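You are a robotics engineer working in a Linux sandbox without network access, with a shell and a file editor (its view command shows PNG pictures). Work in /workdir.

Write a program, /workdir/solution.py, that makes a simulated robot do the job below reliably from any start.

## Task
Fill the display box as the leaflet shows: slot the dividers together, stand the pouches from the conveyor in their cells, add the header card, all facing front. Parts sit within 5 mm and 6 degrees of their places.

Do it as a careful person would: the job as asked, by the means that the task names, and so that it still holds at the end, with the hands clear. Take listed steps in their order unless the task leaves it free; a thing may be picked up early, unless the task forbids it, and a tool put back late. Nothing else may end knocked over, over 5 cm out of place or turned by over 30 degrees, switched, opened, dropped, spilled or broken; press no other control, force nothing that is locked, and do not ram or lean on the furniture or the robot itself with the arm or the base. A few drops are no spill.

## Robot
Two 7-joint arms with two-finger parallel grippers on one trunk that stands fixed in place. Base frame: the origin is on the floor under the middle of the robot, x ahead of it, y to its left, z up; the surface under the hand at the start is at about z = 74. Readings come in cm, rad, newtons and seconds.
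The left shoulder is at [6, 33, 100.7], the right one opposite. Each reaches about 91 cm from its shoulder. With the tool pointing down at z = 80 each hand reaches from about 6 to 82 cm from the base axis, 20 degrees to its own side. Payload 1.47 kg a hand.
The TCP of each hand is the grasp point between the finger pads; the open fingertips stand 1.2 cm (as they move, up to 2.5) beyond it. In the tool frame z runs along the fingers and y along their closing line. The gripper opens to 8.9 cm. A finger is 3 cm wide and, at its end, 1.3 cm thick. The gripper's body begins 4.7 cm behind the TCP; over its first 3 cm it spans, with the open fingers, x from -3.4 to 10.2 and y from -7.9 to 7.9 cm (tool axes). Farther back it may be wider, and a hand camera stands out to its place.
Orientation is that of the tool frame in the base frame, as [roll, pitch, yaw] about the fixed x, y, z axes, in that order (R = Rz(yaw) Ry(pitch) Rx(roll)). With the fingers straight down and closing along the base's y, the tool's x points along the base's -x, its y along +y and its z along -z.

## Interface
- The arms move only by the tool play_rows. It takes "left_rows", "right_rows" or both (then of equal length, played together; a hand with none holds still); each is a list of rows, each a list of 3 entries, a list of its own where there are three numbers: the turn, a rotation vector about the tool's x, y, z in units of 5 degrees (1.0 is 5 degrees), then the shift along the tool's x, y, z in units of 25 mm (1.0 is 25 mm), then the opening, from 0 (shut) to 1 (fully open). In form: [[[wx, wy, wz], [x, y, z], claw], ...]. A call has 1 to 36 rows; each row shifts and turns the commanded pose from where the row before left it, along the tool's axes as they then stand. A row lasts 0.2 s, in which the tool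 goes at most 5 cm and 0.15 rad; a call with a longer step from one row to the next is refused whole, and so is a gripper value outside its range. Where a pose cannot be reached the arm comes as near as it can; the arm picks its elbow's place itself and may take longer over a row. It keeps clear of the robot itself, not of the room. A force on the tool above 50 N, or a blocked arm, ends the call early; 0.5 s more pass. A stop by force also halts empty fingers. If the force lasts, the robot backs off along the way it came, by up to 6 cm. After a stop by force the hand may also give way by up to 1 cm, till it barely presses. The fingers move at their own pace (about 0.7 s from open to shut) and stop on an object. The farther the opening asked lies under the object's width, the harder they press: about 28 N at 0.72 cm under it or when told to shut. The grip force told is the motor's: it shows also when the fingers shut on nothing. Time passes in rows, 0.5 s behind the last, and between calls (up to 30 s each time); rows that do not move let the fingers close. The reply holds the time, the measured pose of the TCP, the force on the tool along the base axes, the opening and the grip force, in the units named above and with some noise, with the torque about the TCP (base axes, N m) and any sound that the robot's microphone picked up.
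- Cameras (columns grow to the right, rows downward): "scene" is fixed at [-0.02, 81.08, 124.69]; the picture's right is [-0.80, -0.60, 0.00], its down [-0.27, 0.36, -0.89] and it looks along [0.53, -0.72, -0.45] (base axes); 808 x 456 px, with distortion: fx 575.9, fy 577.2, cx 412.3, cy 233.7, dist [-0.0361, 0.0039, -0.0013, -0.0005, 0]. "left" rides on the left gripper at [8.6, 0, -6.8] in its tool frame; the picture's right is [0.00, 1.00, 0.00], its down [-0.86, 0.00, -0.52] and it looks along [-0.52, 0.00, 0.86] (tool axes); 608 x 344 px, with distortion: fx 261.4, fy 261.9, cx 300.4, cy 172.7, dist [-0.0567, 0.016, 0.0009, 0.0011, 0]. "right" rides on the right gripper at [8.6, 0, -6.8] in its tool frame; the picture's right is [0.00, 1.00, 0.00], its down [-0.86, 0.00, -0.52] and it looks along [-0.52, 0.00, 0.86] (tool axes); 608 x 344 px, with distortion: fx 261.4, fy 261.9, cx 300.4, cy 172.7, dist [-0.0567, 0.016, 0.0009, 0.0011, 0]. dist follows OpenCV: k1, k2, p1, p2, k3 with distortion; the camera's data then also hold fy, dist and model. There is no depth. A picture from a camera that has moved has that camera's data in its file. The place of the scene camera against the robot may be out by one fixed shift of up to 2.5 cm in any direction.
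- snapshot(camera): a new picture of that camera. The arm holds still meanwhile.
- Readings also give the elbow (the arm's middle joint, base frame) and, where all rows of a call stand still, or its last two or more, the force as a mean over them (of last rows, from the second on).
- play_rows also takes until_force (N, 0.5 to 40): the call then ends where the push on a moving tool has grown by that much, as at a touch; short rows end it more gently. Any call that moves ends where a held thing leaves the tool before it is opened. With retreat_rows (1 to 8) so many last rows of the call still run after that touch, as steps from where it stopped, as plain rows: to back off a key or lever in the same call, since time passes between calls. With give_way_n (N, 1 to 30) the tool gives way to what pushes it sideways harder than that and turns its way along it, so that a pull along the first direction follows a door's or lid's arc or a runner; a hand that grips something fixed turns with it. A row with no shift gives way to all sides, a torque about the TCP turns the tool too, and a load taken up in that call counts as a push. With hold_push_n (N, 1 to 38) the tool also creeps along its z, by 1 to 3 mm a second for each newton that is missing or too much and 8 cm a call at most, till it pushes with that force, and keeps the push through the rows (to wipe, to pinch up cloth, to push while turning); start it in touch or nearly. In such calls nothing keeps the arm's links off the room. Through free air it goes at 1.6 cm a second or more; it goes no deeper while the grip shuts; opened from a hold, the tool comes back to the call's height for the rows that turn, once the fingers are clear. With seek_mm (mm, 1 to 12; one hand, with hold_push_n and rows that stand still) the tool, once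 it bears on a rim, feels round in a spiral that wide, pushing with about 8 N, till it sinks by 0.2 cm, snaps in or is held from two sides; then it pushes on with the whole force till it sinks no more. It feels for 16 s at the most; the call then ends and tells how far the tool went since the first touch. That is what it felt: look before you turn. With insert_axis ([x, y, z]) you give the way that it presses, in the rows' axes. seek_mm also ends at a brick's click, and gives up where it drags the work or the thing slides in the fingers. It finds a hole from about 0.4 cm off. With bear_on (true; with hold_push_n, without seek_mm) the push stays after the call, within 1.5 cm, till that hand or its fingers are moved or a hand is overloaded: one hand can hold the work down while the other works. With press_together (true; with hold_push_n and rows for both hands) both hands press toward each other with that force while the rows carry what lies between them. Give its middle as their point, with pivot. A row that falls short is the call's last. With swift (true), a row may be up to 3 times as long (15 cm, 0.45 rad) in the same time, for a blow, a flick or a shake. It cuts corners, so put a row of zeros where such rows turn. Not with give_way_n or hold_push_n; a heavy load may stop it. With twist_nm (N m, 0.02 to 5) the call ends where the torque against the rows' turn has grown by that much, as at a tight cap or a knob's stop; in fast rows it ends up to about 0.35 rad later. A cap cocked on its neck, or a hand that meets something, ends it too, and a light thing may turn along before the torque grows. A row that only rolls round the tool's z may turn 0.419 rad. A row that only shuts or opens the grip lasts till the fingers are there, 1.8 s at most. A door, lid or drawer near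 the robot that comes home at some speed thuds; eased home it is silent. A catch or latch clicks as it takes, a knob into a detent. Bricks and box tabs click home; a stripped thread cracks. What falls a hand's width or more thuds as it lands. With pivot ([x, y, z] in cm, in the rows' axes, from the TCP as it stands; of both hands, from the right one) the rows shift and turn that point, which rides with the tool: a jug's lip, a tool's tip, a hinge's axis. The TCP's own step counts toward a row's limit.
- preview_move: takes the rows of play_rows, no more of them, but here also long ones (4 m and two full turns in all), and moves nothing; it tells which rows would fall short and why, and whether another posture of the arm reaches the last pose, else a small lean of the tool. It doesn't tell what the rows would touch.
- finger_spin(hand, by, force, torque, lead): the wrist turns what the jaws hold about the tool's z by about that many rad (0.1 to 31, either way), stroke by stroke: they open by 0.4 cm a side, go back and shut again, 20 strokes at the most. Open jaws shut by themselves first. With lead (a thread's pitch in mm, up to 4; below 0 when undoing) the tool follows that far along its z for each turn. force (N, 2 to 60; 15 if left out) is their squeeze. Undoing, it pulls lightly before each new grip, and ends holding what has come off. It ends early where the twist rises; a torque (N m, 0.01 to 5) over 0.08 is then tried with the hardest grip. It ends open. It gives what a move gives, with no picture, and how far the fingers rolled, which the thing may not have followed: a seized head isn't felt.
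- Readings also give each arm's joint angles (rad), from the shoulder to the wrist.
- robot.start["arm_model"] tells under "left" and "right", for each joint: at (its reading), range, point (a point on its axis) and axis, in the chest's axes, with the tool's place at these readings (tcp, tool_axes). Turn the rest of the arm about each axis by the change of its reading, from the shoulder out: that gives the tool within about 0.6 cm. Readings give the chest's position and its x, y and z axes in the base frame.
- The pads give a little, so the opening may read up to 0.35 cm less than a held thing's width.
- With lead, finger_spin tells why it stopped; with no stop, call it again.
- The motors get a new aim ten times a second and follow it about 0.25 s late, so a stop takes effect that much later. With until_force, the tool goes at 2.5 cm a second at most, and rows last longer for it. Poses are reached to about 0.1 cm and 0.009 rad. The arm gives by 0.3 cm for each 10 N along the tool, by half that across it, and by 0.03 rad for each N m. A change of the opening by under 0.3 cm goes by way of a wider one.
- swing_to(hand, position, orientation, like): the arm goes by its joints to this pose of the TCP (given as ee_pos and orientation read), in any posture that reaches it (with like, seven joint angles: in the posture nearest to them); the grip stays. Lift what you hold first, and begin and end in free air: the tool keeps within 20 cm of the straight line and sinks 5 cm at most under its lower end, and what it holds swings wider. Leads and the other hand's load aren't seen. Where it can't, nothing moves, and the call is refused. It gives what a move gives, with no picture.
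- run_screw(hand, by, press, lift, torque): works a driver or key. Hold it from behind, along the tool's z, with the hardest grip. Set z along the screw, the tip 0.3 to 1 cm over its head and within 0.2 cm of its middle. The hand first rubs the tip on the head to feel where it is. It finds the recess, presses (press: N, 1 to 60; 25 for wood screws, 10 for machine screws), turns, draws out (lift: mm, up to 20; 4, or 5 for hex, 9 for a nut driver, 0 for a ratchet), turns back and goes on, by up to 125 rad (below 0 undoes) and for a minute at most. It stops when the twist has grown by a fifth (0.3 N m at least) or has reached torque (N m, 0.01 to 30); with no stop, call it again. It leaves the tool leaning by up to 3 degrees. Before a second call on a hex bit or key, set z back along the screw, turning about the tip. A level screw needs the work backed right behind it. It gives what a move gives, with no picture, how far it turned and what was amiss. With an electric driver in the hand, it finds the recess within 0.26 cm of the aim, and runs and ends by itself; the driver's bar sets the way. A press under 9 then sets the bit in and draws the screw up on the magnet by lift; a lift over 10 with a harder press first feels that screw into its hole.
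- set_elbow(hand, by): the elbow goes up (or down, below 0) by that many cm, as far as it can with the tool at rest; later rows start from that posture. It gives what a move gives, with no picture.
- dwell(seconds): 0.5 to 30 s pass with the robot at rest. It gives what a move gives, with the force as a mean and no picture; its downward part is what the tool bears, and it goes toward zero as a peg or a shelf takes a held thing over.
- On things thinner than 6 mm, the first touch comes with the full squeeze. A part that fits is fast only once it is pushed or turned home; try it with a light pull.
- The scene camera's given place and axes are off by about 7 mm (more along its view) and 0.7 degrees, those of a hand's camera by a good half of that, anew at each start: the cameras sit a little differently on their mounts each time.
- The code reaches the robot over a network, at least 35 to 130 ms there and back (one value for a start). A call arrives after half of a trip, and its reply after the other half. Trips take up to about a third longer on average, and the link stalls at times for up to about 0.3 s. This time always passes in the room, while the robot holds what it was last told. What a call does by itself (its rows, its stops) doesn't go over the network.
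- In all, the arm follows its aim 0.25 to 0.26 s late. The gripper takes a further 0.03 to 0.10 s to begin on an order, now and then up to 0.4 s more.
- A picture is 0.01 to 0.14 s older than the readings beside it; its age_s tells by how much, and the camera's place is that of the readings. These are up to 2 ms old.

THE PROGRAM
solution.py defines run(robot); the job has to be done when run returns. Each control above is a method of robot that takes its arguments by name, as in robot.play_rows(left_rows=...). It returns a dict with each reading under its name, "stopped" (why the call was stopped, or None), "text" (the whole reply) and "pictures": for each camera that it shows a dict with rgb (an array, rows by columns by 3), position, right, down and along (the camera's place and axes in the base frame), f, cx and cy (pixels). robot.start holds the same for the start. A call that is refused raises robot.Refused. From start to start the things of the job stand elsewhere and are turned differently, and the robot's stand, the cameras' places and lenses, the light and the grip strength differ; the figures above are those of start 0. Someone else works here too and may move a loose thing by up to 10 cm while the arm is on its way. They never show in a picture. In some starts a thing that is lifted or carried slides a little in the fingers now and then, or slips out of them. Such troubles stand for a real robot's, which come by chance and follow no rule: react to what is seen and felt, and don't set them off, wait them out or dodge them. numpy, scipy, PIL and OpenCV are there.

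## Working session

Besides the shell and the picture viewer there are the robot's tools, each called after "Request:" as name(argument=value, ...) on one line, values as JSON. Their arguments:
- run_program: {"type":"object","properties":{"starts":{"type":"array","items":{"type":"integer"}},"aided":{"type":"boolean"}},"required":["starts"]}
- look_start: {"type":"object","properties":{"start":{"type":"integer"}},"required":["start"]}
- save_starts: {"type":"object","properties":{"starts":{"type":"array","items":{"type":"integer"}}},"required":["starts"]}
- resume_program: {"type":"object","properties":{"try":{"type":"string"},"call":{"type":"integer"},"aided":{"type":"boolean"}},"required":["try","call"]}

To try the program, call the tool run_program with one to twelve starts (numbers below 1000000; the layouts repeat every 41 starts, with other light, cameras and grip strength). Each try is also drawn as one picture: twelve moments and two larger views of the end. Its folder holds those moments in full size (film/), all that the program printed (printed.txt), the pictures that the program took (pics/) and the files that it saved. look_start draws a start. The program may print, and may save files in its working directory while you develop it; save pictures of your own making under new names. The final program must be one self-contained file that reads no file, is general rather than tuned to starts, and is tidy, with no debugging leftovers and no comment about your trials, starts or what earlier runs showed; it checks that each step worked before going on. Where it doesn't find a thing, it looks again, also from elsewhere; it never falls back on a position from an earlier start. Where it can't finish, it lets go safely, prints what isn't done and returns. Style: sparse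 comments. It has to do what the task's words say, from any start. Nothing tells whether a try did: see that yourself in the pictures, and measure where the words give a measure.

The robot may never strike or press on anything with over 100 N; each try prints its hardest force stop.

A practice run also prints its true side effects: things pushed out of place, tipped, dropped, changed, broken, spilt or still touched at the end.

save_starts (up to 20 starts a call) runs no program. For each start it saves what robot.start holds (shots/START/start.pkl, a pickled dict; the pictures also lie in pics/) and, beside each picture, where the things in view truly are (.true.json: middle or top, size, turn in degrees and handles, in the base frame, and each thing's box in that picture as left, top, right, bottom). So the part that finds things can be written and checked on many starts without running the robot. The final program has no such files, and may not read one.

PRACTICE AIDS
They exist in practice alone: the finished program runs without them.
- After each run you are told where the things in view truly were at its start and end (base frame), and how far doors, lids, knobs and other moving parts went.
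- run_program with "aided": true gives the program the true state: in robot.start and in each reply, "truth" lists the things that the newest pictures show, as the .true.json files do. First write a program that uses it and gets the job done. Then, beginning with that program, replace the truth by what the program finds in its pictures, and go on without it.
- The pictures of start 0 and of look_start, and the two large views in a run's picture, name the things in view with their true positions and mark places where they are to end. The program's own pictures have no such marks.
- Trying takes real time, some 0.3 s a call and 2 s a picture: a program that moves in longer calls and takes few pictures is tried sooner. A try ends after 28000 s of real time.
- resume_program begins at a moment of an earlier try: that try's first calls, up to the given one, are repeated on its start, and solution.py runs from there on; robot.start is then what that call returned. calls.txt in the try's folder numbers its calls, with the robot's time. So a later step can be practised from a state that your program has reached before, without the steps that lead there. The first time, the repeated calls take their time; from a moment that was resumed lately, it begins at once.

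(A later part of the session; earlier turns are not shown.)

```bash
cd /workdir && cat build.sh && wc -l src/* dev/* && cat src/a_shape.py src/b_things.py
```

```text
#!/bin/bash
# build.sh [extra files]: joins the sources into solution.py
cd /workdir; python3 - "$@" <<'P'
import glob,sys
s='\n\n'.join(open(f).read() for f in sorted(glob.glob('src/[a-z]_*.py')))
for f in sys.argv[1:]: s+=open(f).read()
open('solution.py','w').write(s); compile(s,'solution.py','exec')
P
   90 src/a_shape.py
  125 src/b_things.py
  262 src/c_see.py
  124 src/d_arm.py
   93 src/e_plan.py
  196 src/f_job.py
  196 src/g_job.py
  118 dev/aided.py
  125 dev/aided2.py
   28 dev/ba0.py
   37 dev/base.py
   30 dev/cam.py
   20 dev/colhist.py
   35 dev/colstat.py
    9 dev/dbg.py
   28 dev/fitdims.py
   49 dev/fitpouch.py
   79 dev/hook.py
   36 dev/lib.py
   88 dev/m_motion.py
   14 dev/mont.py
   15 dev/o1.py
   12 dev/show.py
   11 dev/slides.py
   12 dev/t1.py
    7 dev/t2.py
   15 dev/t3.py
   15 dev/t4.py
 1869 total
"""Fills the display box: dividers, nine pouches, header card. Lengths in cm, angles in degrees."""
import itertools

import cv2
import numpy as np
from scipy.optimize import least_squares
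from scipy.spatial.transform import Rotation as Rot

EYE3 = np.eye(3)
UP = EYE3[2]
DOWN = np.diag([-1.0, 1.0, -1.0])
SIGNS = np.array(list(itertools.product((-1.0, 1.0), repeat=3)))
FLAVOURS = ("teal", "yellow", "red")
TABLE = 74.0
FULL_OPEN = 8.9


def turn(axis, degrees):
    return Rot.from_euler(axis, degrees, degrees=True).as_matrix()


def spun(vector):
    return Rot.from_rotvec(vector, degrees=True).as_matrix()


def wrap(degrees):
    return (degrees + 180.0) % 360.0 - 180.0


def unit(v):
    return v / np.linalg.norm(v, axis=-1, keepdims=True)


def angle_between(Ra, Rb):
    return float(np.degrees(Rot.from_matrix(Ra.T @ Rb).magnitude()))


class Blocks:
    """A set of oriented boxes."""

    def __init__(self, centre, half, axes):
        self.centre, self.half, self.axes = centre, half, axes

    @staticmethod
    def spanning(*spans):
        """From (x0, x1, y0, y1, z0, z1) tuples."""
        s = np.array(spans, float).reshape(-1, 3, 2)
        return Blocks(s.mean(2), np.abs(s[..., 1] - s[..., 0]) / 2, np.tile(EYE3, (len(s), 1, 1)))

    @staticmethod
    def joined(sets):
        sets = list(sets) + [Blocks.spanning()]
        return Blocks(*(np.concatenate([getattr(s, k) for s in sets]) for k in ("centre", "half", "axes")))

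    def placed(self, p, R):
        """At one pose, or copied to each of a stack of poses."""
        p, R = np.reshape(p, (-1, 1, 3)), np.reshape(R, (-1, 1, 3, 3))
        centre = p + (R @ self.centre[..., None])[..., 0]
        return Blocks(centre.reshape(-1, 3), np.tile(self.half, (len(p), 1)), (R @ self.axes).reshape(-1, 3, 3))

    def corners(self):
        return self.centre[:, None] + (SIGNS * self.half[:, None]) @ self.axes.transpose(0, 2, 1)

    def gaps(self, other, far=3.0):
        """For each box, a lower bound of its distance to the other set (separating axes)."""
        reach = [(np.abs(b.axes) @ b.half[..., None])[..., 0] for b in (self, other)]
        apart = np.abs(self.centre[:, None] - other.centre) - reach[0][:, None] - reach[1]
        i, j = np.nonzero(apart.max(2) < far)
        A, B = self.axes[i].transpose(0, 2, 1), other.axes[j].transpose(0, 2, 1)
        crossed = np.cross(A[:, :, None], B[:, None]).reshape(-1, 9, 3)
        lines = np.concatenate([A, B, crossed / (np.linalg.norm(crossed, axis=2, keepdims=True) + 1e-9)], 1)
        gap = np.abs(lines @ (self.centre[i] - other.centre[j])[..., None])
        gap -= np.abs(lines @ self.axes[i]) @ self.half[i][..., None]
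        gap -= np.abs(lines @ other.axes[j]) @ other.half[j][..., None]
        gap = np.where(np.abs(lines).sum(2) > 0.9, gap[..., 0], -np.inf).max(1, initial=-np.inf)
        out = np.full(len(self.centre), far)
        np.minimum.at(out, i, gap)
        return out

    def hit(self, origin, rays, swell=0.15):
        """How far along each ray the first box begins; inf where all are missed."""
        o = np.einsum("...ki,kij->...kj", origin[..., None, :] - self.centre, self.axes)
        d = (rays @ np.hstack([*self.axes, np.zeros((3, 0))])).reshape(rays.shape[:-1] + self.half.shape) + 1e-9
        middle, depth = -o / d, (self.half + swell) / np.abs(d)
        near, far = (middle - depth).max(-1), (middle + depth).min(-1)
        return np.where((near <= far) & (far > 0), np.maximum(near, 0), np.inf).min(-1, initial=np.inf)


def cuboid(*span):
    return Blocks.spanning(span).corners()[0]
# Parts have their thickness along x (the front looks along -x), their width along y and their top along z.
# The box's frame stands on the table under the middle of its cells.
COLOURS = ("card",) + FLAVOURS
FLOOR, RIM, BACK_TOP, BACK_FACE = 0.35, 5.85, 7.3, 7.7
BELT_TOP, BELT_MIDDLE = 6.0, 18.0
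ROW_PITCH, COLUMN_PITCH = 4.7, 7.9


class Thing:
    """A rigid thing: blocks bound it, patches are convex areas of one colour, marks sample its skin."""

    def __init__(self, kind, blocks, colours=(), patches=(), marks=None, hull=None):
        self.kind, self.blocks, self.colours, self.patches = kind, blocks, colours, patches
        self.name = kind if kind != "pouch" else colours[0] + " pouch"
        self.hull = blocks.corners().reshape(-1, 3) if hull is None else hull
        self.half = np.abs(self.hull).max(0)
        self.radius = np.linalg.norm(self.half) + 0.5
        if marks is not None:
            self.point, self.normal, self.area = marks[:, :3], marks[:, 3:6], marks[:, 6]
            self.colour, self.chance = marks[:, 7].astype(int), marks[:, 8]
        self.p, self.R = None, EYE3
        self.place, self.done, self.doubt = None, False, None

    def world(self, points):
        return points @ self.R.T + self.p

    def local(self, points):
        return (points - self.p) @ self.R

    def solid(self):
        return self.blocks.placed(self.p, self.R)


def flat_marks(span, normal, colour, step, chance=0.95):
    ends = np.reshape(span, (3, 2)).astype(float)
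    size = ends[:, 1] - ends[:, 0]
    counts = np.maximum(np.round(size / step), 1).astype(int)
    points = ends[:, 0] + (np.array(list(np.ndindex(*counts))) + 0.5) / counts * size
    area = np.prod(size[size > 0]) / len(points)
    return np.array([[*p, *normal, area, COLOURS.index(colour), chance] for p in points])


def make_box():
    blocks = Blocks.spanning(
        (-7.2, -6.9, -12.8, 12.8, 0, RIM), (BACK_FACE, 8, -12.8, 12.8, 0, BACK_TOP), (6.9, 7.2, -12.8, 12.8, 0, 5.2),
        (-7.2, 8, -12.8, -11.7, 0, RIM), (-7.2, 8, 11.7, 12.8, 0, RIM), (-7.2, 8, -12.8, 12.8, 0, FLOOR))
    patches = [("card", cuboid(-7.18, 7.98, -12.78, 12.78, 0, RIM), None),
               ("card", cuboid(BACK_FACE, 7.98, -12.78, 12.78, 0, BACK_TOP), None)]
    marks = [flat_marks((-7.2, 8, -12.8, 12.8, RIM, RIM), UP, "card", 2.2)]
    marks += [flat_marks((-7.2, 8, y, y, 0, RIM), (0, np.sign(y), 0), "card", 3) for y in (-12.8, 12.8)]
    marks += [flat_marks((-7.2, -7.2, y - 4.2, y + 4.2, 0, RIM), (-1, 0, 0), c, 3, 0.4)
              for y, c in zip((8.5, 0, -8.5), FLAVOURS)]
    return Thing("box", blocks, COLOURS, patches, np.vstack(marks))


def make_divider(kind):
    half, slot, side = (12.35, COLUMN_PITCH / 2, 1) if kind == "long divider" else (6.75, ROW_PITCH / 2, -1)
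    span = (-0.15, 0.15, -half, half, -2.75, 2.75)
    marks = [flat_marks((x, x) + span[2:], (np.sign(x), 0, 0), "card", half / 9) for x in span[:2]]
    marks += [flat_marks(span[:4] + (z, z), (0, 0, np.sign(z)), "card", 2, 0.7) for z in span[4:]]
    marks += [[[x, y, side * z, np.sign(x), 0, 0, 0.4, 0, 0.1]] for x in span[:2] for y in (-slot, slot) for z in (1.6, 2.4)]
    return Thing(kind, Blocks.spanning(span), ("card",), [("card", cuboid(*span), None)], np.vstack(marks))


def make_header():
    span, front = (-0.15, 0.15, -12.3, 12.3, -9, 9), np.array([-1.0, 0, 0])
    bands = [(c, (-0.15, -0.15, y - 4.1, y + 4.1, -4.2, 4.9)) for y, c in zip((8.2, 0, -8.2), FLAVOURS)]
    patches = [(c, cuboid(*s), front) for c, s in bands] + [("card", cuboid(*span), -front)]
    marks = [flat_marks(s, front, c, 1.6, 0.9) for c, s in bands]
    marks.append(flat_marks((0.15, 0.15) + span[2:], -front, "card", 2.5))
    return Thing("header card", Blocks.spanning(span), COLOURS, patches, np.vstack(marks))


def pouch_skin(side, across, z):
    """A point of the front (side -1) or back (1); across runs from -1 to 1."""
    bulge = np.interp(z, [-5.5, -3.5, -2, -0.5, 1, 2.5, 3.7, 5.5], [1.7, 1.72, 1.6, 1.35, 1.02, 0.6, 0.25, 0.03])
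    return np.array([side * bulge * (1 - across ** 2) ** 0.8, across * min(3.27 + 0.054 * z, 3.5), z])


def make_pouch(flavour):
    body = np.array([pouch_skin(s, a, z) for s in (-1, 1) for a in np.sin(np.linspace(-1, 1, 13) * np.pi / 2)
                     for z in (-5.5, -3.5, -2, -0.5, 1, 2.5, 4.25)])
    marks = []
    for side, a, z in itertools.product((-1, 1), np.linspace(-6 / 7, 6 / 7, 7), np.linspace(-4.95, 4.95, 10)):
        p = pouch_skin(side, a, z)
        n = side * np.cross(pouch_skin(side, a + 0.14, z) - pouch_skin(side, a - 0.14, z),
                            pouch_skin(side, a, z + 0.55) - pouch_skin(side, a, z - 0.55))
        if side < 0:
            blank = np.hypot(p[1] / 1.7, (z + 0.5) / 1.45) < 1
            chance = 0.65 if abs(p[1]) < 2.3 and (1.2 < z < 3.6 or -4.2 < z < -2.2) else 0.92
        else:
            blank, chance = abs(p[1]) < 2.45 and -4 < z < 3.4, 0.92
        marks.append([*p, *unit(n), np.linalg.norm(n), COLOURS.index(flavour), 0.04 if blank or z > 4.25 else chance])
    marks += [[*pouch_skin(s, a, -5.5) * [0.5, 1, 1], 0, 0, -1, 2.3, COLOURS.index(flavour), 0.6]
              for s in (-1, 1) for a in (-0.55, 0, 0.55)]
    blocks = Blocks.spanning((-1.7, 1.7, -2, 2, -5.5, 0), (-1.1, 1.1, -3.3, 3.3, -5.5, 2.5), (-0.45, 0.45, -3.5, 3.5, 2.5, 5.5))
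    hull = np.vstack([body, cuboid(0, 0, -3.5, 3.5, 5.5, 5.5)])
    return Thing("pouch", blocks, (flavour,), [(flavour, body, None)], np.array(marks), hull)


def make_fixtures():
    """What is bolted down round the box, in the box's frame."""
    stops = [(x - 2.4, x + 2.4, y - 2.4, y + 2.4, 0, 1.2) for x in (-6.4, 7.2) for y in (-12, 12)]
    bench = Blocks.spanning((-60, 90, -150, 150, -5, 0), (12.3, 23.7, -64, 54, 0, BELT_TOP),
                            (-7.2, 7.2, 24, 37, 0, 2.4), (-4.8, 4.8, -33, -21, 0, 2.4), *stops)
    sheet = Blocks.spanning((-1.5, 3, -23, 23, -17, 17)).placed([40.4, -5, 22.3], turn("y", 35))
    stand = Blocks.spanning((28.5, 50, -28, 18, 0, 10))
    return [Thing("bench", bench), Thing("leaflet", Blocks.joined([sheet, stand]), COLOURS)]


def finger_tip(opening):
    """How far the fingertips stand beyond the TCP."""
    return 2.5 - 1.3 * (opening / FULL_OPEN) ** 2.5


def finger_blocks(opening):
    y, tip = opening / 2, finger_tip(opening)
    return Blocks.spanning(*[span for s in (-1, 1) for span in ((-1.5, 1.5, s * y, s * (y + 1.3), tip - 4.2, tip),
                                                                (-1.9, 1.9, s * y, s * (y + 2.8), -4.7, tip - 3.8))])


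def hand_blocks(opening):
    wide = max(5.1, opening / 2 + 3.45)
    body = Blocks.spanning((-3.4, 3.4, -wide, wide, -8, -4.7), (-5.6, 5.6, -5.1, 5.1, -30, -8), (3.4, 10.6, -2.6, 2.6, -11, -4.9))
    return Blocks.joined([finger_blocks(opening), body])
```

```bash
cd /workdir && cat src/c_see.py src/d_arm.py
```

```text
HUES = {"card": (18, 31.5, 0.2, 0.7), "yellow": (31.5, 62, 0.36, 1.0),
        "red": (-16, 11, 0.3, 1.0), "teal": (165, 203, 0.25, 1.0)}
OPPONENT = {"card": (1, 0, -1), "yellow": (0.5, 0.5, -1), "red": (1, -1, 0), "teal": (-1, 0.5, 0.5)}


def white_balanced(rgb):
    image = rgb.astype(np.float32)
    pixels = image[::3, ::3].reshape(-1, 3)
    pixels = pixels[(pixels.min(1) > 40) & (pixels.max(1) < 245)]
    tints, cast = np.log(pixels[:, [0, 2]] / pixels[:, 1:2]), np.zeros(2)
    for radius in (0.3, 0.15, 0.08):
        grey = tints[np.linalg.norm(tints - cast, axis=1) < radius]
        if len(grey) > 200:
            cast = np.median(grey, axis=0)
    return image / np.exp([cast[0], 0, cast[1]]).astype(np.float32)


def sample(image, uv):
    flat = np.reshape(uv, (-1, 2)).astype(np.float32)
    grid = np.resize(flat, (len(flat) // 1000 + 1, 1000, 2))
    values = cv2.remap(image, grid, None, cv2.INTER_LINEAR, borderMode=cv2.BORDER_REPLICATE)
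    return values.ravel()[:len(flat)].reshape(np.shape(uv)[:-1])


class Picture:
    """A hand camera's picture. mount is that camera's shared correction (shift, turn); hands are blocks in view."""

    def __init__(self, shot, mount, hands):
        u, _, vt = np.linalg.svd(np.array([shot["right"], shot["down"], shot["along"]]).T)
        self.given = np.array(shot["position"], float), u @ vt
        self.mount, self.hands = mount, hands
        self.focal = np.array([shot["f"], shot.get("fy", shot["f"])])
        self.centre = np.array([shot["cx"], shot["cy"]])
        self.dist = np.array(shot.get("dist", np.zeros(5)), float)
        image = white_balanced(shot["rgb"])
        self.size = np.array(image.shape[1::-1])
        hue, saturation, value = cv2.split(cv2.cvtColor(cv2.GaussianBlur(image, (0, 0), 0.7) / 255, cv2.COLOR_RGB2HSV))
        hue = (hue + 60) % 360 - 60
        masks = [(hue > h0) & (hue <= h1) & (saturation > s0) & (saturation <= s1) & (value > 0.13)
                 for h0, h1, s0, s1 in map(HUES.get, COLOURS)]
        self.mask = np.array([cv2.GaussianBlur(m.astype(np.float32), (0, 0), 0.8) for m in masks])
        self.image = image

    def frame(self):
        p, R = self.given
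        return p + R @ self.mount[:3], R @ spun(self.mount[3:])

    def project(self, points):
        p, R = self.frame()
        q = (points - p) @ R
        z = np.maximum(q[..., 2], 0.5)
        x, y = q[..., 0] / z, q[..., 1] / z
        k1, k2, p1, p2, k3 = self.dist
        r = np.minimum(x * x + y * y, 2.5)
        g = 1 + r * (k1 + r * (k2 + r * k3))
        uv = np.stack([x * g + 2 * p1 * x * y + p2 * (r + 2 * x * x), y * g + p1 * (r + 2 * y * y) + 2 * p2 * x * y], -1)
        return uv * self.focal + self.centre

    def rays(self, uv):
        K = np.array([[self.focal[0], 0, self.centre[0]], [0, self.focal[1], self.centre[1]], [0, 0, 1]])
        flat = cv2.undistortPoints(np.reshape(uv, (-1, 1, 2)).astype(float), K, self.dist).reshape(-1, 2)
        return unit(np.c_[flat, np.ones(len(flat))] @ self.frame()[1].T).reshape(np.shape(uv)[:-1] + (3,))

    def holds(self, uv, margin):
        u, v = uv[..., 0], uv[..., 1]
        return (u > margin) & (v > margin) & (u < self.size[0] - 1 - margin) & (v < self.size[1] - 1 - margin)

    def edge_offsets(self, colour, uv, normal, reach):
        """Along each outward normal, where the colour ends (px), and whether it clearly does."""
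        s = np.arange(-reach - 3, reach + 3.01, 0.5)
        lines = uv[:, None] + s[:, None] * normal[:, None]
        side = normal[:, None, ::-1] * [1, -1]
        tint = self.image @ np.array(OPPONENT[colour], np.float32)
        tint = sum(sample(tint, lines + k * side) for k in (-1, 0, 1)) / 3
        mask = sample(self.mask[COLOURS.index(colour)], lines)
        fall = tint[:, 4:-8] - tint[:, 8:-4]
        bounded = (np.maximum(mask[:, 3:-9], mask[:, 1:-11]) > 0.5) & (mask[:, 12:] < 0.35)
        s = s[6:-6]
        k = np.argmax(fall * bounded * np.exp(-(s / reach) ** 2), 1)
        rows = np.arange(len(uv))
        found = bounded[rows, k] & (fall[rows, k] > 6)
        weight = np.maximum(fall - 0.6 * fall[rows, k][:, None], 0) * (np.abs(s - s[k][:, None]) <= 2) + 1e-9
        return (weight * s).sum(1) / weight.sum(1), found


def outline(picture, points, spacing=4.0):
    """Points along the silhouette of a convex body, with their outward normals in the picture."""
    p, R = picture.frame()
    q = (points - p) @ R
    flat = q[:, :2] / np.maximum(q[:, 2:], 0.5) * picture.focal
    ring = cv2.convexHull(flat.astype(np.float32), returnPoints=False)[:, 0]
    a, b = ring, np.roll(ring, -1)
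    ends = np.cumsum(np.linalg.norm(flat[b] - flat[a], axis=1))
    at = np.arange(spacing / 2, ends[-1], max(spacing, ends[-1] / 400))
    k = np.searchsorted(ends, at)
    share = 1 - (ends[k] - at) / np.diff(ends, prepend=0)[k]
    za, zb = np.maximum(q[a[k], 2], 0.5), np.maximum(q[b[k], 2], 0.5)
    share = share * za / (share * za + (1 - share) * zb)
    edge = points[b[k]] - points[a[k]]
    on = points[a[k]] + share[:, None] * edge
    along = unit(picture.project(on + 0.01 * edge) - picture.project(on) + 1e-12)
    return on, along[:, ::-1] * [1, -1]


def edge_matches(thing, picture, others, reach):
    """The thing's outline points that should show, each with the edge found near it: points, normals, pixels, found."""
    eye = picture.frame()[0]
    screens = Blocks.joined([picture.hands] + [t.solid() for t in others])
    parts = [(np.zeros((0, 3)), np.zeros((0, 2)), np.zeros((0, 2)), np.zeros(0, bool))]
    for colour, points, facing in thing.patches:
        if facing is not None and unit(thing.local(eye)) @ facing < 0.08:
            continue
        on, normal = outline(picture, thing.world(points))
        uv = picture.project(on)
        keep = picture.holds(uv, 5)
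        if not keep.any():
            continue
        on, normal, uv = on[keep], normal[keep], uv[keep]
        distance = np.linalg.norm(on - eye, axis=1)
        keep = (screens.hit(eye, picture.rays(np.array([uv - 2 * normal, uv + 2 * normal]))) > distance - 0.9).all(0)
        if thing.kind == "box":
            local = thing.local(on)
            keep &= ~((local[:, 0] < -7) & (local[:, 2] < RIM - 0.3))
            keep &= np.isinf(thing.solid().hit(eye, picture.rays(uv + 3 * normal), 0))
        offset, found = picture.edge_offsets(colour, uv, normal, reach)
        parts.append((thing.local(on)[keep], normal[keep], (uv + offset[:, None] * normal)[keep], found[keep]))
    return [np.concatenate(column) for column in zip(*parts)]


def refine(thing, pictures, others, slack, mounts=(), reaches=(9, 5, 3, 2.5), pivot=None):
    """Fits the pose, and these camera mounts, to the edges in the pictures.

    slack: how far the pose may be off along and about the thing's own axes. Gives the share of edges that agree.
    """
    p0, R0 = thing.p.copy(), thing.R.copy()
    pivot = np.zeros(3) if pivot is None else pivot
    blur = 6 + 6 * len(mounts)
    sigma = np.concatenate([slack, *[[0.4, 0.4, 0.6, 0.5, 0.5, 0.5]] * len(mounts), [0.3] * len(pictures)])
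    x = np.concatenate([np.zeros(6), *mounts, np.zeros(len(pictures))])
    for reach in reaches:
        matches = [edge_matches(thing, picture, others, reach) for picture in pictures]
        for _ in range(3):
            H, g, agree = np.diag(sigma ** -2.0), x / sigma ** 2, []
            for n, (picture, (local, normal, target, found)) in enumerate(zip(pictures, matches)):
                points = thing.world(local)
                uv = picture.project(points)
                slope = ((picture.project(points[:, None] + 0.01 * EYE3) - uv[:, None]) * normal[:, None]).sum(2) / 0.01
                J = np.zeros((len(uv), len(x)))
                J[:, :3], J[:, blur + n] = slope @ R0, 1
                J[:, 3:6] = np.radians(np.cross(points - thing.world(pivot), slope) @ R0)
                eye, axes = picture.frame()
                for k, mount in enumerate(mounts):
                    if mount is picture.mount:
                        J[:, 6 + 6 * k:12 + 6 * k] = -np.c_[slope @ axes, np.radians(np.cross(points - eye, slope) @ axes)]
                miss = ((uv - target) * normal).sum(1) + x[blur + n]
                weight = found / (1 + (miss / (reach / 3.5)) ** 2) / (1 + found.sum() / 60)
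                H, g = H + J.T @ (weight[:, None] * J), g + J.T @ (weight * miss)
                agree += list(found & (np.abs(miss) < 1.5))
            x = x - np.linalg.solve(H, g)
            thing.R = R0 @ spun(x[3:6])
            thing.p = p0 + R0 @ (x[:3] + pivot) - thing.R @ pivot
            for k, mount in enumerate(mounts):
                mount[:] = x[6 + 6 * k:12 + 6 * k]
    thing.doubt = np.sqrt(np.diag(np.linalg.inv(H))[:6])
    return np.sum(agree) / max(len(agree), 30)


def agreement(thing, pictures, others):
    """How many coloured pixels the thing should show at its pose, and the share of them that is there."""
    coloured = thing.chance > 0.8
    points, normals = thing.world(thing.point[coloured]), thing.normal[coloured] @ thing.R.T
    screens = Blocks.joined(t.solid() for t in others)
    due = right = 0.0
    for picture in pictures:
        eye, uv = picture.frame()[0], picture.project(points)
        distance, rays = np.linalg.norm(points - eye, axis=1), unit(points - eye)
        shown = picture.holds(uv, 2) & (np.minimum(screens.hit(eye, rays), picture.hands.hit(eye, rays)) > distance - 0.6)
        pixels = shown * thing.area[coloured] * np.maximum(-(rays * normals).sum(1), 0) * picture.focal.prod() / distance ** 2
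        u, v = np.clip(uv + 0.5, 0, picture.size - 1).astype(int).T
        due, right = due + pixels.sum(), right + pixels @ picture.mask[thing.colour[coloured], v, u]
    return due, right / (due + 1e-9)


class Evidence:
    """Pictures with what is already accounted for in them, to weigh guesses at one thing's pose."""

    STEP, STRAY = 4, 0.06

    def __init__(self, thing, pictures, others):
        self.thing, self.views = thing, []
        for picture in pictures:
            eye = picture.frame()[0]
            grid = np.mgrid[:picture.size[0]:self.STEP, :picture.size[1]:self.STEP].T + (self.STEP - 1) / 2
            rays = picture.rays(grid)
            depth = picture.hands.hit(eye, rays)
            covered = np.zeros((len(COLOURS),) + depth.shape, np.float32)
            for other in others:
                near = rays @ unit(other.p - eye) > 1 - other.radius ** 2 / np.sum((other.p - eye) ** 2)
                near |= np.linalg.norm(other.p - eye) < other.radius
                begins = np.full(depth.shape, np.inf)
                begins[near] = other.solid().hit(eye, rays[near], 0.25)
                depth = np.minimum(depth, begins)
                covered[[COLOURS.index(c) for c in other.colours]] += np.isfinite(begins)
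            covered = covered.repeat(self.STEP, 1).repeat(self.STEP, 2)[:, :picture.size[1], :picture.size[0]]
            self.views.append((picture, depth, picture.mask * (covered == 0)))

    def score(self, p, R):
        """Log likelihood of each guess against the thing's not being in view."""
        t, total = self.thing, np.zeros(len(p))
        gain, loss = np.log(t.chance / self.STRAY), np.log((1 - t.chance) / (1 - self.STRAY))
        for k in np.array_split(np.arange(len(p)), len(p) // 200 + 1):
            points, normals = p[k, None] + t.point @ R[k].transpose(0, 2, 1), t.normal @ R[k].transpose(0, 2, 1)
            for picture, depth, fresh in self.views:
                away = picture.frame()[0] - points
                distance, facing = np.sqrt(np.einsum("ijk,ijk->ij", away, away)), np.einsum("ijk,ijk->ij", away, normals)
                uv = picture.project(points)
                u, v = np.clip(uv + 0.5, 0, picture.size - 1).astype(int).transpose(2, 0, 1)
                shown = picture.holds(uv, 1) & (facing > 0) & (distance < depth[v // self.STEP, u // self.STEP] + 0.9)
                pixels = shown * t.area * facing * picture.focal.prod() / distance ** 3
                total[k] += (pixels * (fresh[t.colour, v, u] * gain + (1 - picture.mask[t.colour, v, u]) * loss)).sum(1)
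        return total

    def guesses(self, R, levels, rng):
        """For each attitude, a position that rests on its level and puts a mark on an unexplained pixel."""
        t, out = self.thing, []
        spots = [(view[0], c, np.argwhere(view[2][c] > 0.9)[:, ::-1]) for view in self.views for c in np.unique(t.colour)]
        spots = [s for s in spots if len(s[2]) > 20]
        for i, (picture, c, pixels) in enumerate(spots):
            k = np.arange(i, len(R), len(spots))
            mark = t.point[rng.choice(np.flatnonzero((t.colour == c) & (t.chance > 0.3)), len(k))]
            arm = (R[k] @ mark[..., None])[..., 0]
            height = levels[k] - (R[k, 2] @ t.hull.T).min(1) + arm[:, 2]
            eye, rays = picture.frame()[0], picture.rays(pixels[rng.integers(len(pixels), size=len(k))])
            out.append((eye + rays * ((height - eye[2]) / np.minimum(rays[:, 2], -0.01))[:, None] - arm, R[k]))
        return [np.concatenate(column) for column in zip((np.zeros((0, 3)), R[:0]), *out)]

    def climb(self, p, R, freedom, rng, rounds=14, tries=30):
        """Improves each guess by random steps that shrink. freedom scales the steps along and about the base axes."""
        rows = np.arange(len(p))
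        for size in np.geomspace(1, 0.1, rounds):
            steps = rng.normal(size=(len(p), tries, 6)) * freedom * size * rng.uniform(0.2, 1, (len(p), tries, 1))
            steps[:, 0] = 0
            ps, Rs = p[:, None] + steps[..., :3], spun(steps[..., 3:].reshape(-1, 3)).reshape(-1, tries, 3, 3) @ R[:, None]
            scores = self.score(ps.reshape(-1, 3), Rs.reshape(-1, 3, 3)).reshape(-1, tries)
            best = scores.argmax(1)
            p, R = ps[rows, best], Rs[rows, best]
        return p, R, scores[rows, best]

    def search(self, R, levels, within, freedom, rng, keep=8):
        """The best few poses as (score, p, R), best first."""
        p, R = self.guesses(R, levels, rng)
        inside = within(p)
        p, R = p[inside], R[inside]
        scores, picks = self.score(p, R), []
        while len(picks) < keep and scores.max(initial=-np.inf) > -np.inf:
            k = scores.argmax()
            picks.append(k)
            scores[(np.linalg.norm(p - p[k], axis=1) < 2.5) & ((R * R[k]).sum((1, 2)) > 2.5)] = -np.inf
        if not picks:
            return []
        p, R, scores = self.climb(p[picks], R[picks], freedom, rng)
        return [(scores[k], p[k], R[k]) for k in np.argsort(-scores) if within(p[k:k + 1])[0]]
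# A pose is [x, y, z, yaw, tilt, lean]: fingers down, turned by yaw, tilted about the closing line, leant across it.
def attitude(poses):
    poses = np.asarray(poses, float)
    angles = np.stack([poses[..., -3], -poses[..., -1], 180 + poses[..., -2]], -1)
    return Rot.from_euler("ZXY", angles, degrees=True).as_matrix()


def raised(pose, height):
    return pose + [0, 0, height, 0, 0, 0]


def backed(pose, distance):
    return pose - np.r_[attitude(pose)[:, 2] * distance, 0, 0, 0]


def between(a, b, step, spin):
    """Poses from a, not included, to b."""
    n = int(max(1, np.ceil(np.linalg.norm(b[:3] - a[:3]) / step), np.ceil(np.abs(b[3:] - a[3:]).sum() / spin)))
    return a + (b - a) * np.arange(1, n + 1)[:, None] / n


class Arm:
    def __init__(self, robot, name):
        self.robot, self.name, self.last = robot, name, robot.start
        self.side = 1 if name == "left" else -1
        self.opening, self.mount, self.load = FULL_OPEN, np.zeros(6), None
        model = robot.start["arm_model"][name]
        shoulder, elbow, wrist = (np.array(model["point"][k]) for k in (0, 3, 5))
        hand, along = model["tcp"] - wrist, unit(np.array(model["tool_axes"][2]))
        self.shoulder = shoulder + robot.start["chest position"]
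        self.upper, self.fore = np.linalg.norm(elbow - shoulder), np.linalg.norm(wrist - elbow)
        self.crank = np.arccos(abs(unit(wrist - elbow) @ model["axis"][4]))
        self.hand_length, self.hand_offset = hand @ along, np.linalg.norm(np.cross(hand, along))
        p, R = self.frame()
        self.camera = (robot.start["pictures"][name]["position"] - p) @ R
        self.aim = self.poses(p, R)
        self.aim[3] += 360 * np.round((self.roll() - self.posture(self.aim)[1]) / 360)

    def read(self, key):
        return np.array(self.last[f"{self.name}_{key}"], float)

    def roll(self):
        return self.side * np.degrees(self.read("joint angles")[6])

    def frame(self):
        return self.read("ee_pos"), Rot.from_euler("xyz", self.read("orientation")).as_matrix()

    def bearing(self, p):
        return np.degrees(np.arctan2(p[..., 1] - self.shoulder[1], p[..., 0] - self.shoulder[0]))

    def poses(self, p, R, near=None):
        """As poses, with the yaw that the wrist's range allows, or the one nearest to near."""
        yaw, lean, tilt = Rot.from_matrix(R @ DOWN).as_euler("ZXY", degrees=True).T
        near = self.bearing(p) + 180 if near is None else near
        return np.concatenate([p, np.stack([near + wrap(yaw - near), tilt, -lean], -1)], -1)

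    def measured(self):
        return self.poses(*self.frame(), self.aim[3])

    def posture(self, poses):
        """With the elbow up: the reach left over, the wrist's roll and its bend."""
        def dot(a, b):
            return (a * b).sum(-1, keepdims=True)

        R = attitude(poses)
        x, z = R[..., 0], R[..., 2]
        forearm = base = poses[..., :3] - self.hand_length * z - self.shoulder
        for _ in range(3):
            out = unit(forearm - z * dot(forearm, z))
            line = base - self.hand_offset * out
            span, line = np.sqrt(dot(line, line)), unit(line)
            cosine = (span ** 2 + self.fore ** 2 - self.upper ** 2) / (2 * span * self.fore)
            dip = np.arccos(np.clip(cosine, -1, 1)) + self.crank
            forearm = np.cos(dip) * line - np.sin(dip) * unit(UP - line * line[..., 2:])
        roll = np.degrees(np.arctan2(dot(np.cross(x, out), z), dot(x, out)))[..., 0]
        level = poses[..., 3] - 180 - self.bearing(poses)
        bend = np.degrees(np.arccos(np.clip(dot(forearm, z), -1, 1)))[..., 0]
        return self.upper + self.fore - span[..., 0], level + wrap(roll - level), bend

    def strain(self, poses):
        """Below 0 where the arm can take the pose; below -3 where it does so with ease."""
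        spare, roll, bend = self.posture(poses)
        return np.max([1.5 - spare, (np.abs(roll) - 160) / 6, (22 - bend) / 6, (bend - 150) / 6], axis=0)

    def play(self, poses, **options):
        """One call. Steers by what was measured; false if it was stopped or fell short."""
        rows = []
        for a, b in zip([self.aim, *poses], poses):
            R = attitude(a)
            rows.append([(Rot.from_matrix(R.T @ attitude(b)).as_rotvec(degrees=True) / 5).tolist(),
                         ((b - a)[:3] @ R / 2.5).tolist(), self.opening / FULL_OPEN])
        self.last = self.robot.play_rows(**{f"{self.name}_rows": rows}, **options)
        off = self.measured() - poses[-1]
        off[3] = wrap(off[3])
        arrived = not self.last["stopped"] and np.abs(off[:3]).max() < 0.9 and np.abs(off[3:]).max() < 2.5
        if arrived:
            self.aim = poses[-1] + 0.6 * off
        else:
            self.aim = self.poses(*self.frame())
            self.aim[3] += 360 * np.round((self.roll() - self.posture(self.aim)[1]) / 360)
        return arrived

    def move(self, *goals, step=4.0, spin=8.0, **options):
        """Along straight legs, with a still row at each corner."""
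        poses = [pose for a, b in zip([self.aim, *goals], goals) for pose in (*between(a, b, step, spin), b)][:-1]
        return all(self.play(poses[i:i + 36], **options) and not self.has_lost() for i in range(0, len(poses), 36))

    def settle(self, goal, within=0.08):
        for _ in range(3):
            off = np.abs(self.measured() - goal)
            if off[:3].max() < within and off[3:].max() < within * 4:
                break
            self.move(goal)

    def grip(self, opening):
        self.opening = opening
        self.play([self.aim])
        return float(self.read("width"))

    def has_lost(self):
        return self.load is not None and (self.read("width") < 0.1 or "left the tool" in str(self.last["stopped"]))

    def solid(self):
        return hand_blocks(float(self.read("width"))).placed(*self.frame())
```

```bash
cd /workdir && cat src/e_plan.py src/f_job.py
```

```text
MARGIN = 1.3


def clearance(blocks, poses, obstacles):
    poses = np.reshape(poses, (-1, 6))
    return blocks.placed(poses[:, :3], attitude(poses)).gaps(obstacles, 2.0).reshape(len(poses), -1).min(1)


def route(arm, start, end, blocks, obstacles, fall=None):
    """The corners of a short, free way of up to three legs, or None. fall(poses) makes a load's height count."""
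    ends = np.array([start, end])
    room, strain = clearance(blocks, ends, obstacles), max(0, arm.strain(ends).max() + 0.3)

    def free(poses):
        away = np.linalg.norm(poses[:, None, :3] - ends[:, :3], axis=2)
        needed = np.minimum(MARGIN, (room + 0.15 * away).min(1) - 0.05)
        ok = arm.strain(poses) <= strain
        if ok.any():
            ok[ok] = clearance(blocks, poses[ok], obstacles) >= needed[ok]
        return ok

    low, high = ends.min(0), ends.max(0)
    spots = [*ends[:, :2], *itertools.product([*np.linspace(low[0] - 6, high[0] + 2, 5), *ends[:, 0]],
                                              np.linspace(low[1] - 8, high[1] + 8, 7))]
    levels = [low[2], *(high[2] + np.array([0, 1.5, 3, 5.5, 8, 12.5, 18]))]
    nodes = np.array([[*xy, z, *angles] for xy in spots for z in levels for angles in ends[:, 3:]])
    nodes = np.vstack([ends, nodes[free(nodes)]])
    cost = np.linalg.norm(nodes[:, None, :3] - nodes[:, :3], axis=2)
    if fall is not None:
        cost *= 1 + 0.25 * np.mean([fall(nodes[:, None, :3] * s + nodes[:, :3] * (1 - s)) for s in np.arange(0.1, 1, 0.2)], 0)
    cost += 0.02 * np.abs(nodes[:, None, 3:] - nodes[:, 3:]).sum(2) + 2 * (1 - np.eye(len(nodes)))
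    checked = {(k, k) for k in range(len(nodes))}
    for _ in range(900):
        total = cost[0][:, None] + cost + cost[:, 1]
        i, j = np.unravel_index(total.argmin(), total.shape)
        if np.isinf(total[i, j]):
            break
        legs = [(0, i), (j, 1), (i, j)]
        for a, b in legs:
            if (a, b) not in checked and not free(between(nodes[a], nodes[b], 1.2, 5)).all():
                cost[a, b] = cost[b, a] = np.inf
                break
            checked.add((a, b))
        else:
            return [nodes[k] for k in dict.fromkeys((i, j, 1)) if k]
    return None


def viewpoints(arm, thing, distances, obstacles, screens, unlike, rng):
    """Poses from which the arm's camera shows the thing well, and not as the pictures in unlike do: (merit, pose)."""
    n = 700
    R = attitude(np.c_[rng.uniform(0, 360, n), rng.uniform(-28, 30, n), np.zeros(n)])
    sight = unit(np.c_[np.full(n, -0.35), rng.uniform(-0.7, 0.7, n), np.ones(n)]) * rng.uniform(*distances, (n, 1))
    poses = arm.poses(thing.p - (R @ (arm.camera + sight)[..., None])[..., 0], R)
    poses = poses[arm.strain(poses) < -0.5]
    if len(poses):
        poses = poses[clearance(hand_blocks(arm.opening), poses, obstacles) > MARGIN + 0.3]
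    if not len(poses):
        return []
    R = attitude(poses)
    eyes = poses[:, :3] + R @ arm.camera
    k = rng.permutation(len(thing.point))[:48]
    rays = thing.world(thing.point[k]) - eyes[:, None]
    distance, rays = np.linalg.norm(rays, axis=2), unit(rays)
    q = rays @ R
    framed = (q[..., 0] < -0.02 * q[..., 2]) & (q[..., 0] > -0.78 * q[..., 2]) & (np.abs(q[..., 1]) < q[..., 2] - 0.4 * q[..., 0])
    shown = framed & (screens.hit(eyes[:, None], rays) > distance - 0.9)
    size = shown * thing.area[k] * np.maximum(-(rays * (thing.normal[k] @ thing.R.T)).sum(2), 0) / distance
    merit = np.log(size.sum(1) + 1e-3) + 4 * framed.mean(1) - 0.15 * np.maximum(arm.strain(poses) + 3, 0)
    merit -= 0.01 * np.linalg.norm(poses[:, :3] - arm.aim[:3], axis=1) + 0.002 * np.abs(poses[:, 3:] - arm.aim[3:]).sum(1)
    for picture in unlike:
        merit -= 2 * np.exp(-(1 - unit(eyes - thing.p) @ unit(picture.frame()[0] - thing.p)) / 0.15)
    return [(merit[k], poses[k]) for k in np.argsort(-merit)[:5]]


class Grasp:
    """The tool's pose in a part's own frame, with the openings to come and go with and the width it then holds."""

    def __init__(self, p, R, openings, width, cost):
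        self.p, self.R, self.openings, self.width, self.cost = p, R, openings, width, cost

    def pose(self, arm, p, R):
        return arm.poses(p + R @ self.p, R @ self.R)


def top_pinches(thing):
    """The fingers on both faces, over the middle of the top edge."""
    pouch = thing.kind == "pouch"
    for yaw, tilt in itertools.product((90, 270), range(-35, 36, 5)):
        R = attitude([yaw, tilt, 0])
        depth = (1.8 if pouch else 2.1) - np.sin(np.radians(abs(tilt)))
        p = (thing.half[2] - depth / 2) * UP + R[:, 2] * (depth / 2 / -R[2, 2] - finger_tip(0))
        yield Grasp(p, R, (3.5, 2.2) if pouch else (2.0, 1.4), 0.3, 0.06 * abs(tilt))
class Stuck(Exception):
    """The job can't go on."""


STANDING = np.array([1.0, 1.0, 0.03, 0.3, 0.3, 12.0])
RACKED = np.array([0.6, 0.6, 0.05, 0.3, 3.0, 2.0])
ANYHOW = np.array([0.6, 0.6, 0.6, 6.0, 6.0, 6.0])
CALIBRATION_POSES = [(0, -3, 18, 90, 0), (0, 8, 21, 90, 5), (-2, 0, 23, 180, 22), (0, -8, 21, 270, 5), (0, 3, 18, 270, 0)]


class Workplace:
    """What stands where, and the arms that go and look."""

    def __init__(self, robot):
        self.robot, self.rng = robot, np.random.default_rng(0)
        self.arms = [Arm(robot, "left"), Arm(robot, "right")]
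        self.arm = None
        self.box, self.fixtures = make_box(), make_fixtures()
        self.cards = [make_divider(kind) for kind in ("long divider", "short divider") for _ in range(2)] + [make_header()]
        self.pouches = [make_pouch(flavour) for flavour in FLAVOURS for _ in range(3)]
        self.unsurveyed = Blocks.spanning((10.5, 25.5, -62, 52, 0, 17), (4, 8, 17, 44, 0, 19), (-7, 7, 17, 44, 0, 6.5),
                                          (-5, 5, -35, -19, 0, 6.5))
        self.strayed = []

    def others(self, thing=None):
        return [t for t in (self.box, *self.fixtures, *self.cards, *self.pouches) if t is not thing and t.p is not None]

    def obstacles(self, arm, but=None):
        sets = [t.solid() for t in self.others(but)] + [a.solid() for a in self.arms if a is not arm]
        if self.box.p is not None:
            sets.append(self.unsurveyed.placed(self.box.p, self.box.R))
        return Blocks.joined(sets)

    def picture_of(self, arm, shot):
        fingers = finger_blocks(float(arm.read("width"))).placed(*arm.frame())
        return Picture(shot, arm.mount, Blocks.joined([fingers] + [a.solid() for a in self.arms if a is not arm]))

    def snap(self, arm):
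        """A new picture; pouches that it doesn't show where they should be are noted."""
        picture = self.picture_of(arm, self.robot.snapshot(camera=arm.name)["pictures"][arm.name])
        for pouch in self.pouches:
            if pouch.p is not None and pouch is not arm.load and pouch not in self.strayed:
                due, share = agreement(pouch, [picture], self.others(pouch))
                if due > 500 and share < 0.45:
                    self.strayed.append(pouch)
        return picture

    def travel(self, arm, goal):
        """Takes the empty hand to the goal."""
        for _ in range(3):
            if abs(arm.roll() - arm.posture(arm.aim)[1]) > 14 and clearance(hand_blocks(arm.opening), arm.aim, self.obstacles(arm)) > 1:
                arm.last = self.robot.set_elbow(hand=arm.name, by=30 if arm.read("elbow")[2] > arm.shoulder[2] - 10 else 50)
            blocks = Blocks.joined([hand_blocks(arm.opening), finger_blocks(float(arm.read("width")))])
            corners = route(arm, arm.aim, goal, blocks, self.obstacles(arm))
            if corners is None:
                return False
            if arm.move(*corners):
                return True
        return False

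    def park(self, arm):
        rest = np.array([36, arm.side * 56, 110, 180 + arm.side * 30, 0, 0], float)
        if np.linalg.norm(arm.aim[:3] - rest[:3]) > 3 and not self.travel(arm, rest):
            raise Stuck(f"the {arm.name} arm can't get out of the way")

    def use(self, arm):
        if arm is not self.arm:
            self.park(self.arms[arm is self.arms[0]])
            self.arm = arm

    def look(self, thing, unlike=(), distances=None, arms=None):
        """Goes where the thing shows well and takes a picture. Gives a list with that picture, if any."""
        distances = distances or (19, 17 + 1.5 * thing.radius)
        screens = Blocks.joined(t.solid() for t in self.others(thing))
        options = []
        for arm in arms or self.arms:
            obstacles = Blocks.joined([screens, thing.solid(), self.unsurveyed.placed(self.box.p, self.box.R)])
            options += [(merit - 0.5 * (arm is not self.arm), pose, arm)
                        for merit, pose in viewpoints(arm, thing, distances, obstacles, screens, unlike, self.rng)]
        for _, pose, arm in sorted(options, key=lambda option: -option[0]):
            self.use(arm)
            if self.travel(arm, pose):
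                return [self.snap(arm)]
        return []

    def find_box(self):
        pictures = [self.picture_of(arm, self.robot.start["pictures"][arm.name]) for arm in self.arms]
        lookouts = [(arm, [x, arm.side * y, 114, 180, 30, 0]) for x, y in ((38, 22), (50, 35)) for arm in self.arms]
        while True:
            R = turn("z", self.rng.uniform(-40, 40, 3000))
            found = Evidence(self.box, pictures, []).search(
                R, np.full(len(R), TABLE), lambda p: np.hypot(p[:, 0] - 45, p[:, 1]) < 45, [1.5, 1.5, 0, 0, 0, 8], self.rng)
            if found:
                _, self.box.p, self.box.R = found[0]
                due, share = agreement(self.box, pictures, [])
                if due > 6000 and share > 0.9:
                    return self.fit_box(pictures, [2, 2, 0.02, 0.01, 0.01, 5])
            self.box.p = None
            if not lookouts:
                raise Stuck("the box is not in sight")
            arm, pose = lookouts.pop(0)
            self.travel(arm, np.array(pose, float))
            pictures.append(self.snap(arm))

    def fit_box(self, pictures, slack, **options):
        share = refine(self.box, pictures, [t for t in self.others(self.box) if t not in self.fixtures], slack, **options)
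        for fixture in self.fixtures:
            fixture.p, fixture.R = self.box.p, self.box.R
        return share

    def calibrate(self, arm):
        """Pictures of the box from all round, which tell how this camera sits on its mount."""
        self.use(arm)
        arm.opening, pictures = FULL_OPEN, []
        for x, y, z, yaw, tilt in CALIBRATION_POSES[::arm.side]:
            pose = arm.poses(self.box.world(np.array([x, y, z])), self.box.R @ attitude([yaw, tilt, 0]))
            while arm.strain(pose) > -1.5 and pose[0] > 25:
                pose[:2] += unit(arm.shoulder[:2] - pose[:2])
            if self.travel(arm, pose):
                pictures.append(self.snap(arm))
        return pictures

    def survey(self):
        """Finds the box, the cameras' corrections and every part."""
        self.find_box()
        stations = {self.arms[1]: [(18, -12), (18, -40), (0, -27)], self.arms[0]: [(18, 13), (18, 38), (-1, 30)]}
        boxed, pictures = [], []
        for arm in stations:
            boxed += self.calibrate(arm)
            share = self.fit_box(boxed, [1, 1, 0.03, 0.01, 0.01, 2], mounts=[a.mount for a in self.arms], reaches=(14, 8, 4, 2.5, 2.5))
            if share < 0.6:
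                raise Stuck("the box can't be measured")
            pictures += self.scan(stations[arm], [], [arm])
        pictures += [boxed[k] for k in (1, 3, -4, -2)]
        for _ in range(3):
            for thing in self.cards[::-1][:1] + self.cards[:4] + self.pouches:
                if thing.p is None:
                    self.find_delivered(thing, pictures)
            missing = [t for t in self.cards + self.pouches if t.p is None]
            if not missing:
                self.unsurveyed = Blocks.spanning()
                return
            for arm in stations:
                pictures += self.scan(stations[arm], pictures, [arm])
        raise Stuck(f"a {missing[0].name} is not in sight")

    def scan(self, spots, unlike, arms=None):
        """A wide picture of each spot (x, y in the box's frame)."""
        probe, pictures = make_pouch("red"), []
        for x, y in spots:
            probe.p = self.box.world(np.array([x, y, 5.5 + BELT_TOP * (x > 12)]))
            probe.R = turn("y", 60)
            pictures += self.look(probe, unlike, (30, 36), arms)
        return pictures

    def find_delivered(self, thing, pictures):
        """Finds a pouch that stands on the belt, or a card that stands in a rack."""
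        def within(p):
            x, y = self.box.local(p)[:, :2].T
            return (np.abs(x - BELT_MIDDLE) < 7) & (np.abs(y) < 70) if pouch else (np.abs(x) < 11) & (np.abs(np.abs(y) - 35) < 17)

        pouch, n = thing.kind == "pouch", 2500
        R = self.box.R @ turn("z", self.rng.uniform(-180, 180, n) if pouch else self.rng.normal(0, 2, n))
        level = self.box.p[2] + (BELT_TOP if pouch else 0.8)
        freedom = [1, 1, 0, 0, 0, 30] if pouch else [0.8, 1.5, 0, 0, 0, 2]
        evidence = Evidence(thing, pictures, self.others(thing))
        for _, thing.p, thing.R in evidence.search(R, np.full(n, level), within, freedom, self.rng, keep=5)[:2]:
            if self.confirm(thing, pictures, STANDING if pouch else RACKED, evidence):
                return
        thing.p = None

    def confirm(self, thing, pictures, slack, evidence=None):
        """Fits a pose that is about right, turns a pouch round if its print says so, and tells whether all agrees."""
        others = self.others(thing)
        edges = refine(thing, pictures, others, slack)
        if evidence and thing.kind == "pouch":
            ways = np.array([thing.R, thing.R @ turn("z", 180)])
            thing.R = ways[evidence.score(np.array([thing.p] * 2), ways).argmax()]
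        due, share = agreement(thing, pictures, others)
        return due > 150 and share > 0.7 and edges > 0.4

    def locate(self, thing):
        """Looks closely at where the part should be, and searches if it isn't there. Gives the pictures."""
        before = thing.p, thing.R
        if thing in self.strayed:
            self.strayed.remove(thing)
        pictures = self.look(thing)
        if pictures and thing.R[2, 2] > 0.995:
            evidence = Evidence(thing, pictures, self.others(thing))
            if self.confirm(thing, pictures, STANDING if thing.kind == "pouch" else RACKED, evidence):
                return pictures
        thing.p, thing.R = before
        return self.hunt(thing, pictures)

    def hunt(self, thing, pictures):
        raise Stuck(f"a {thing.name} is not in sight")
```

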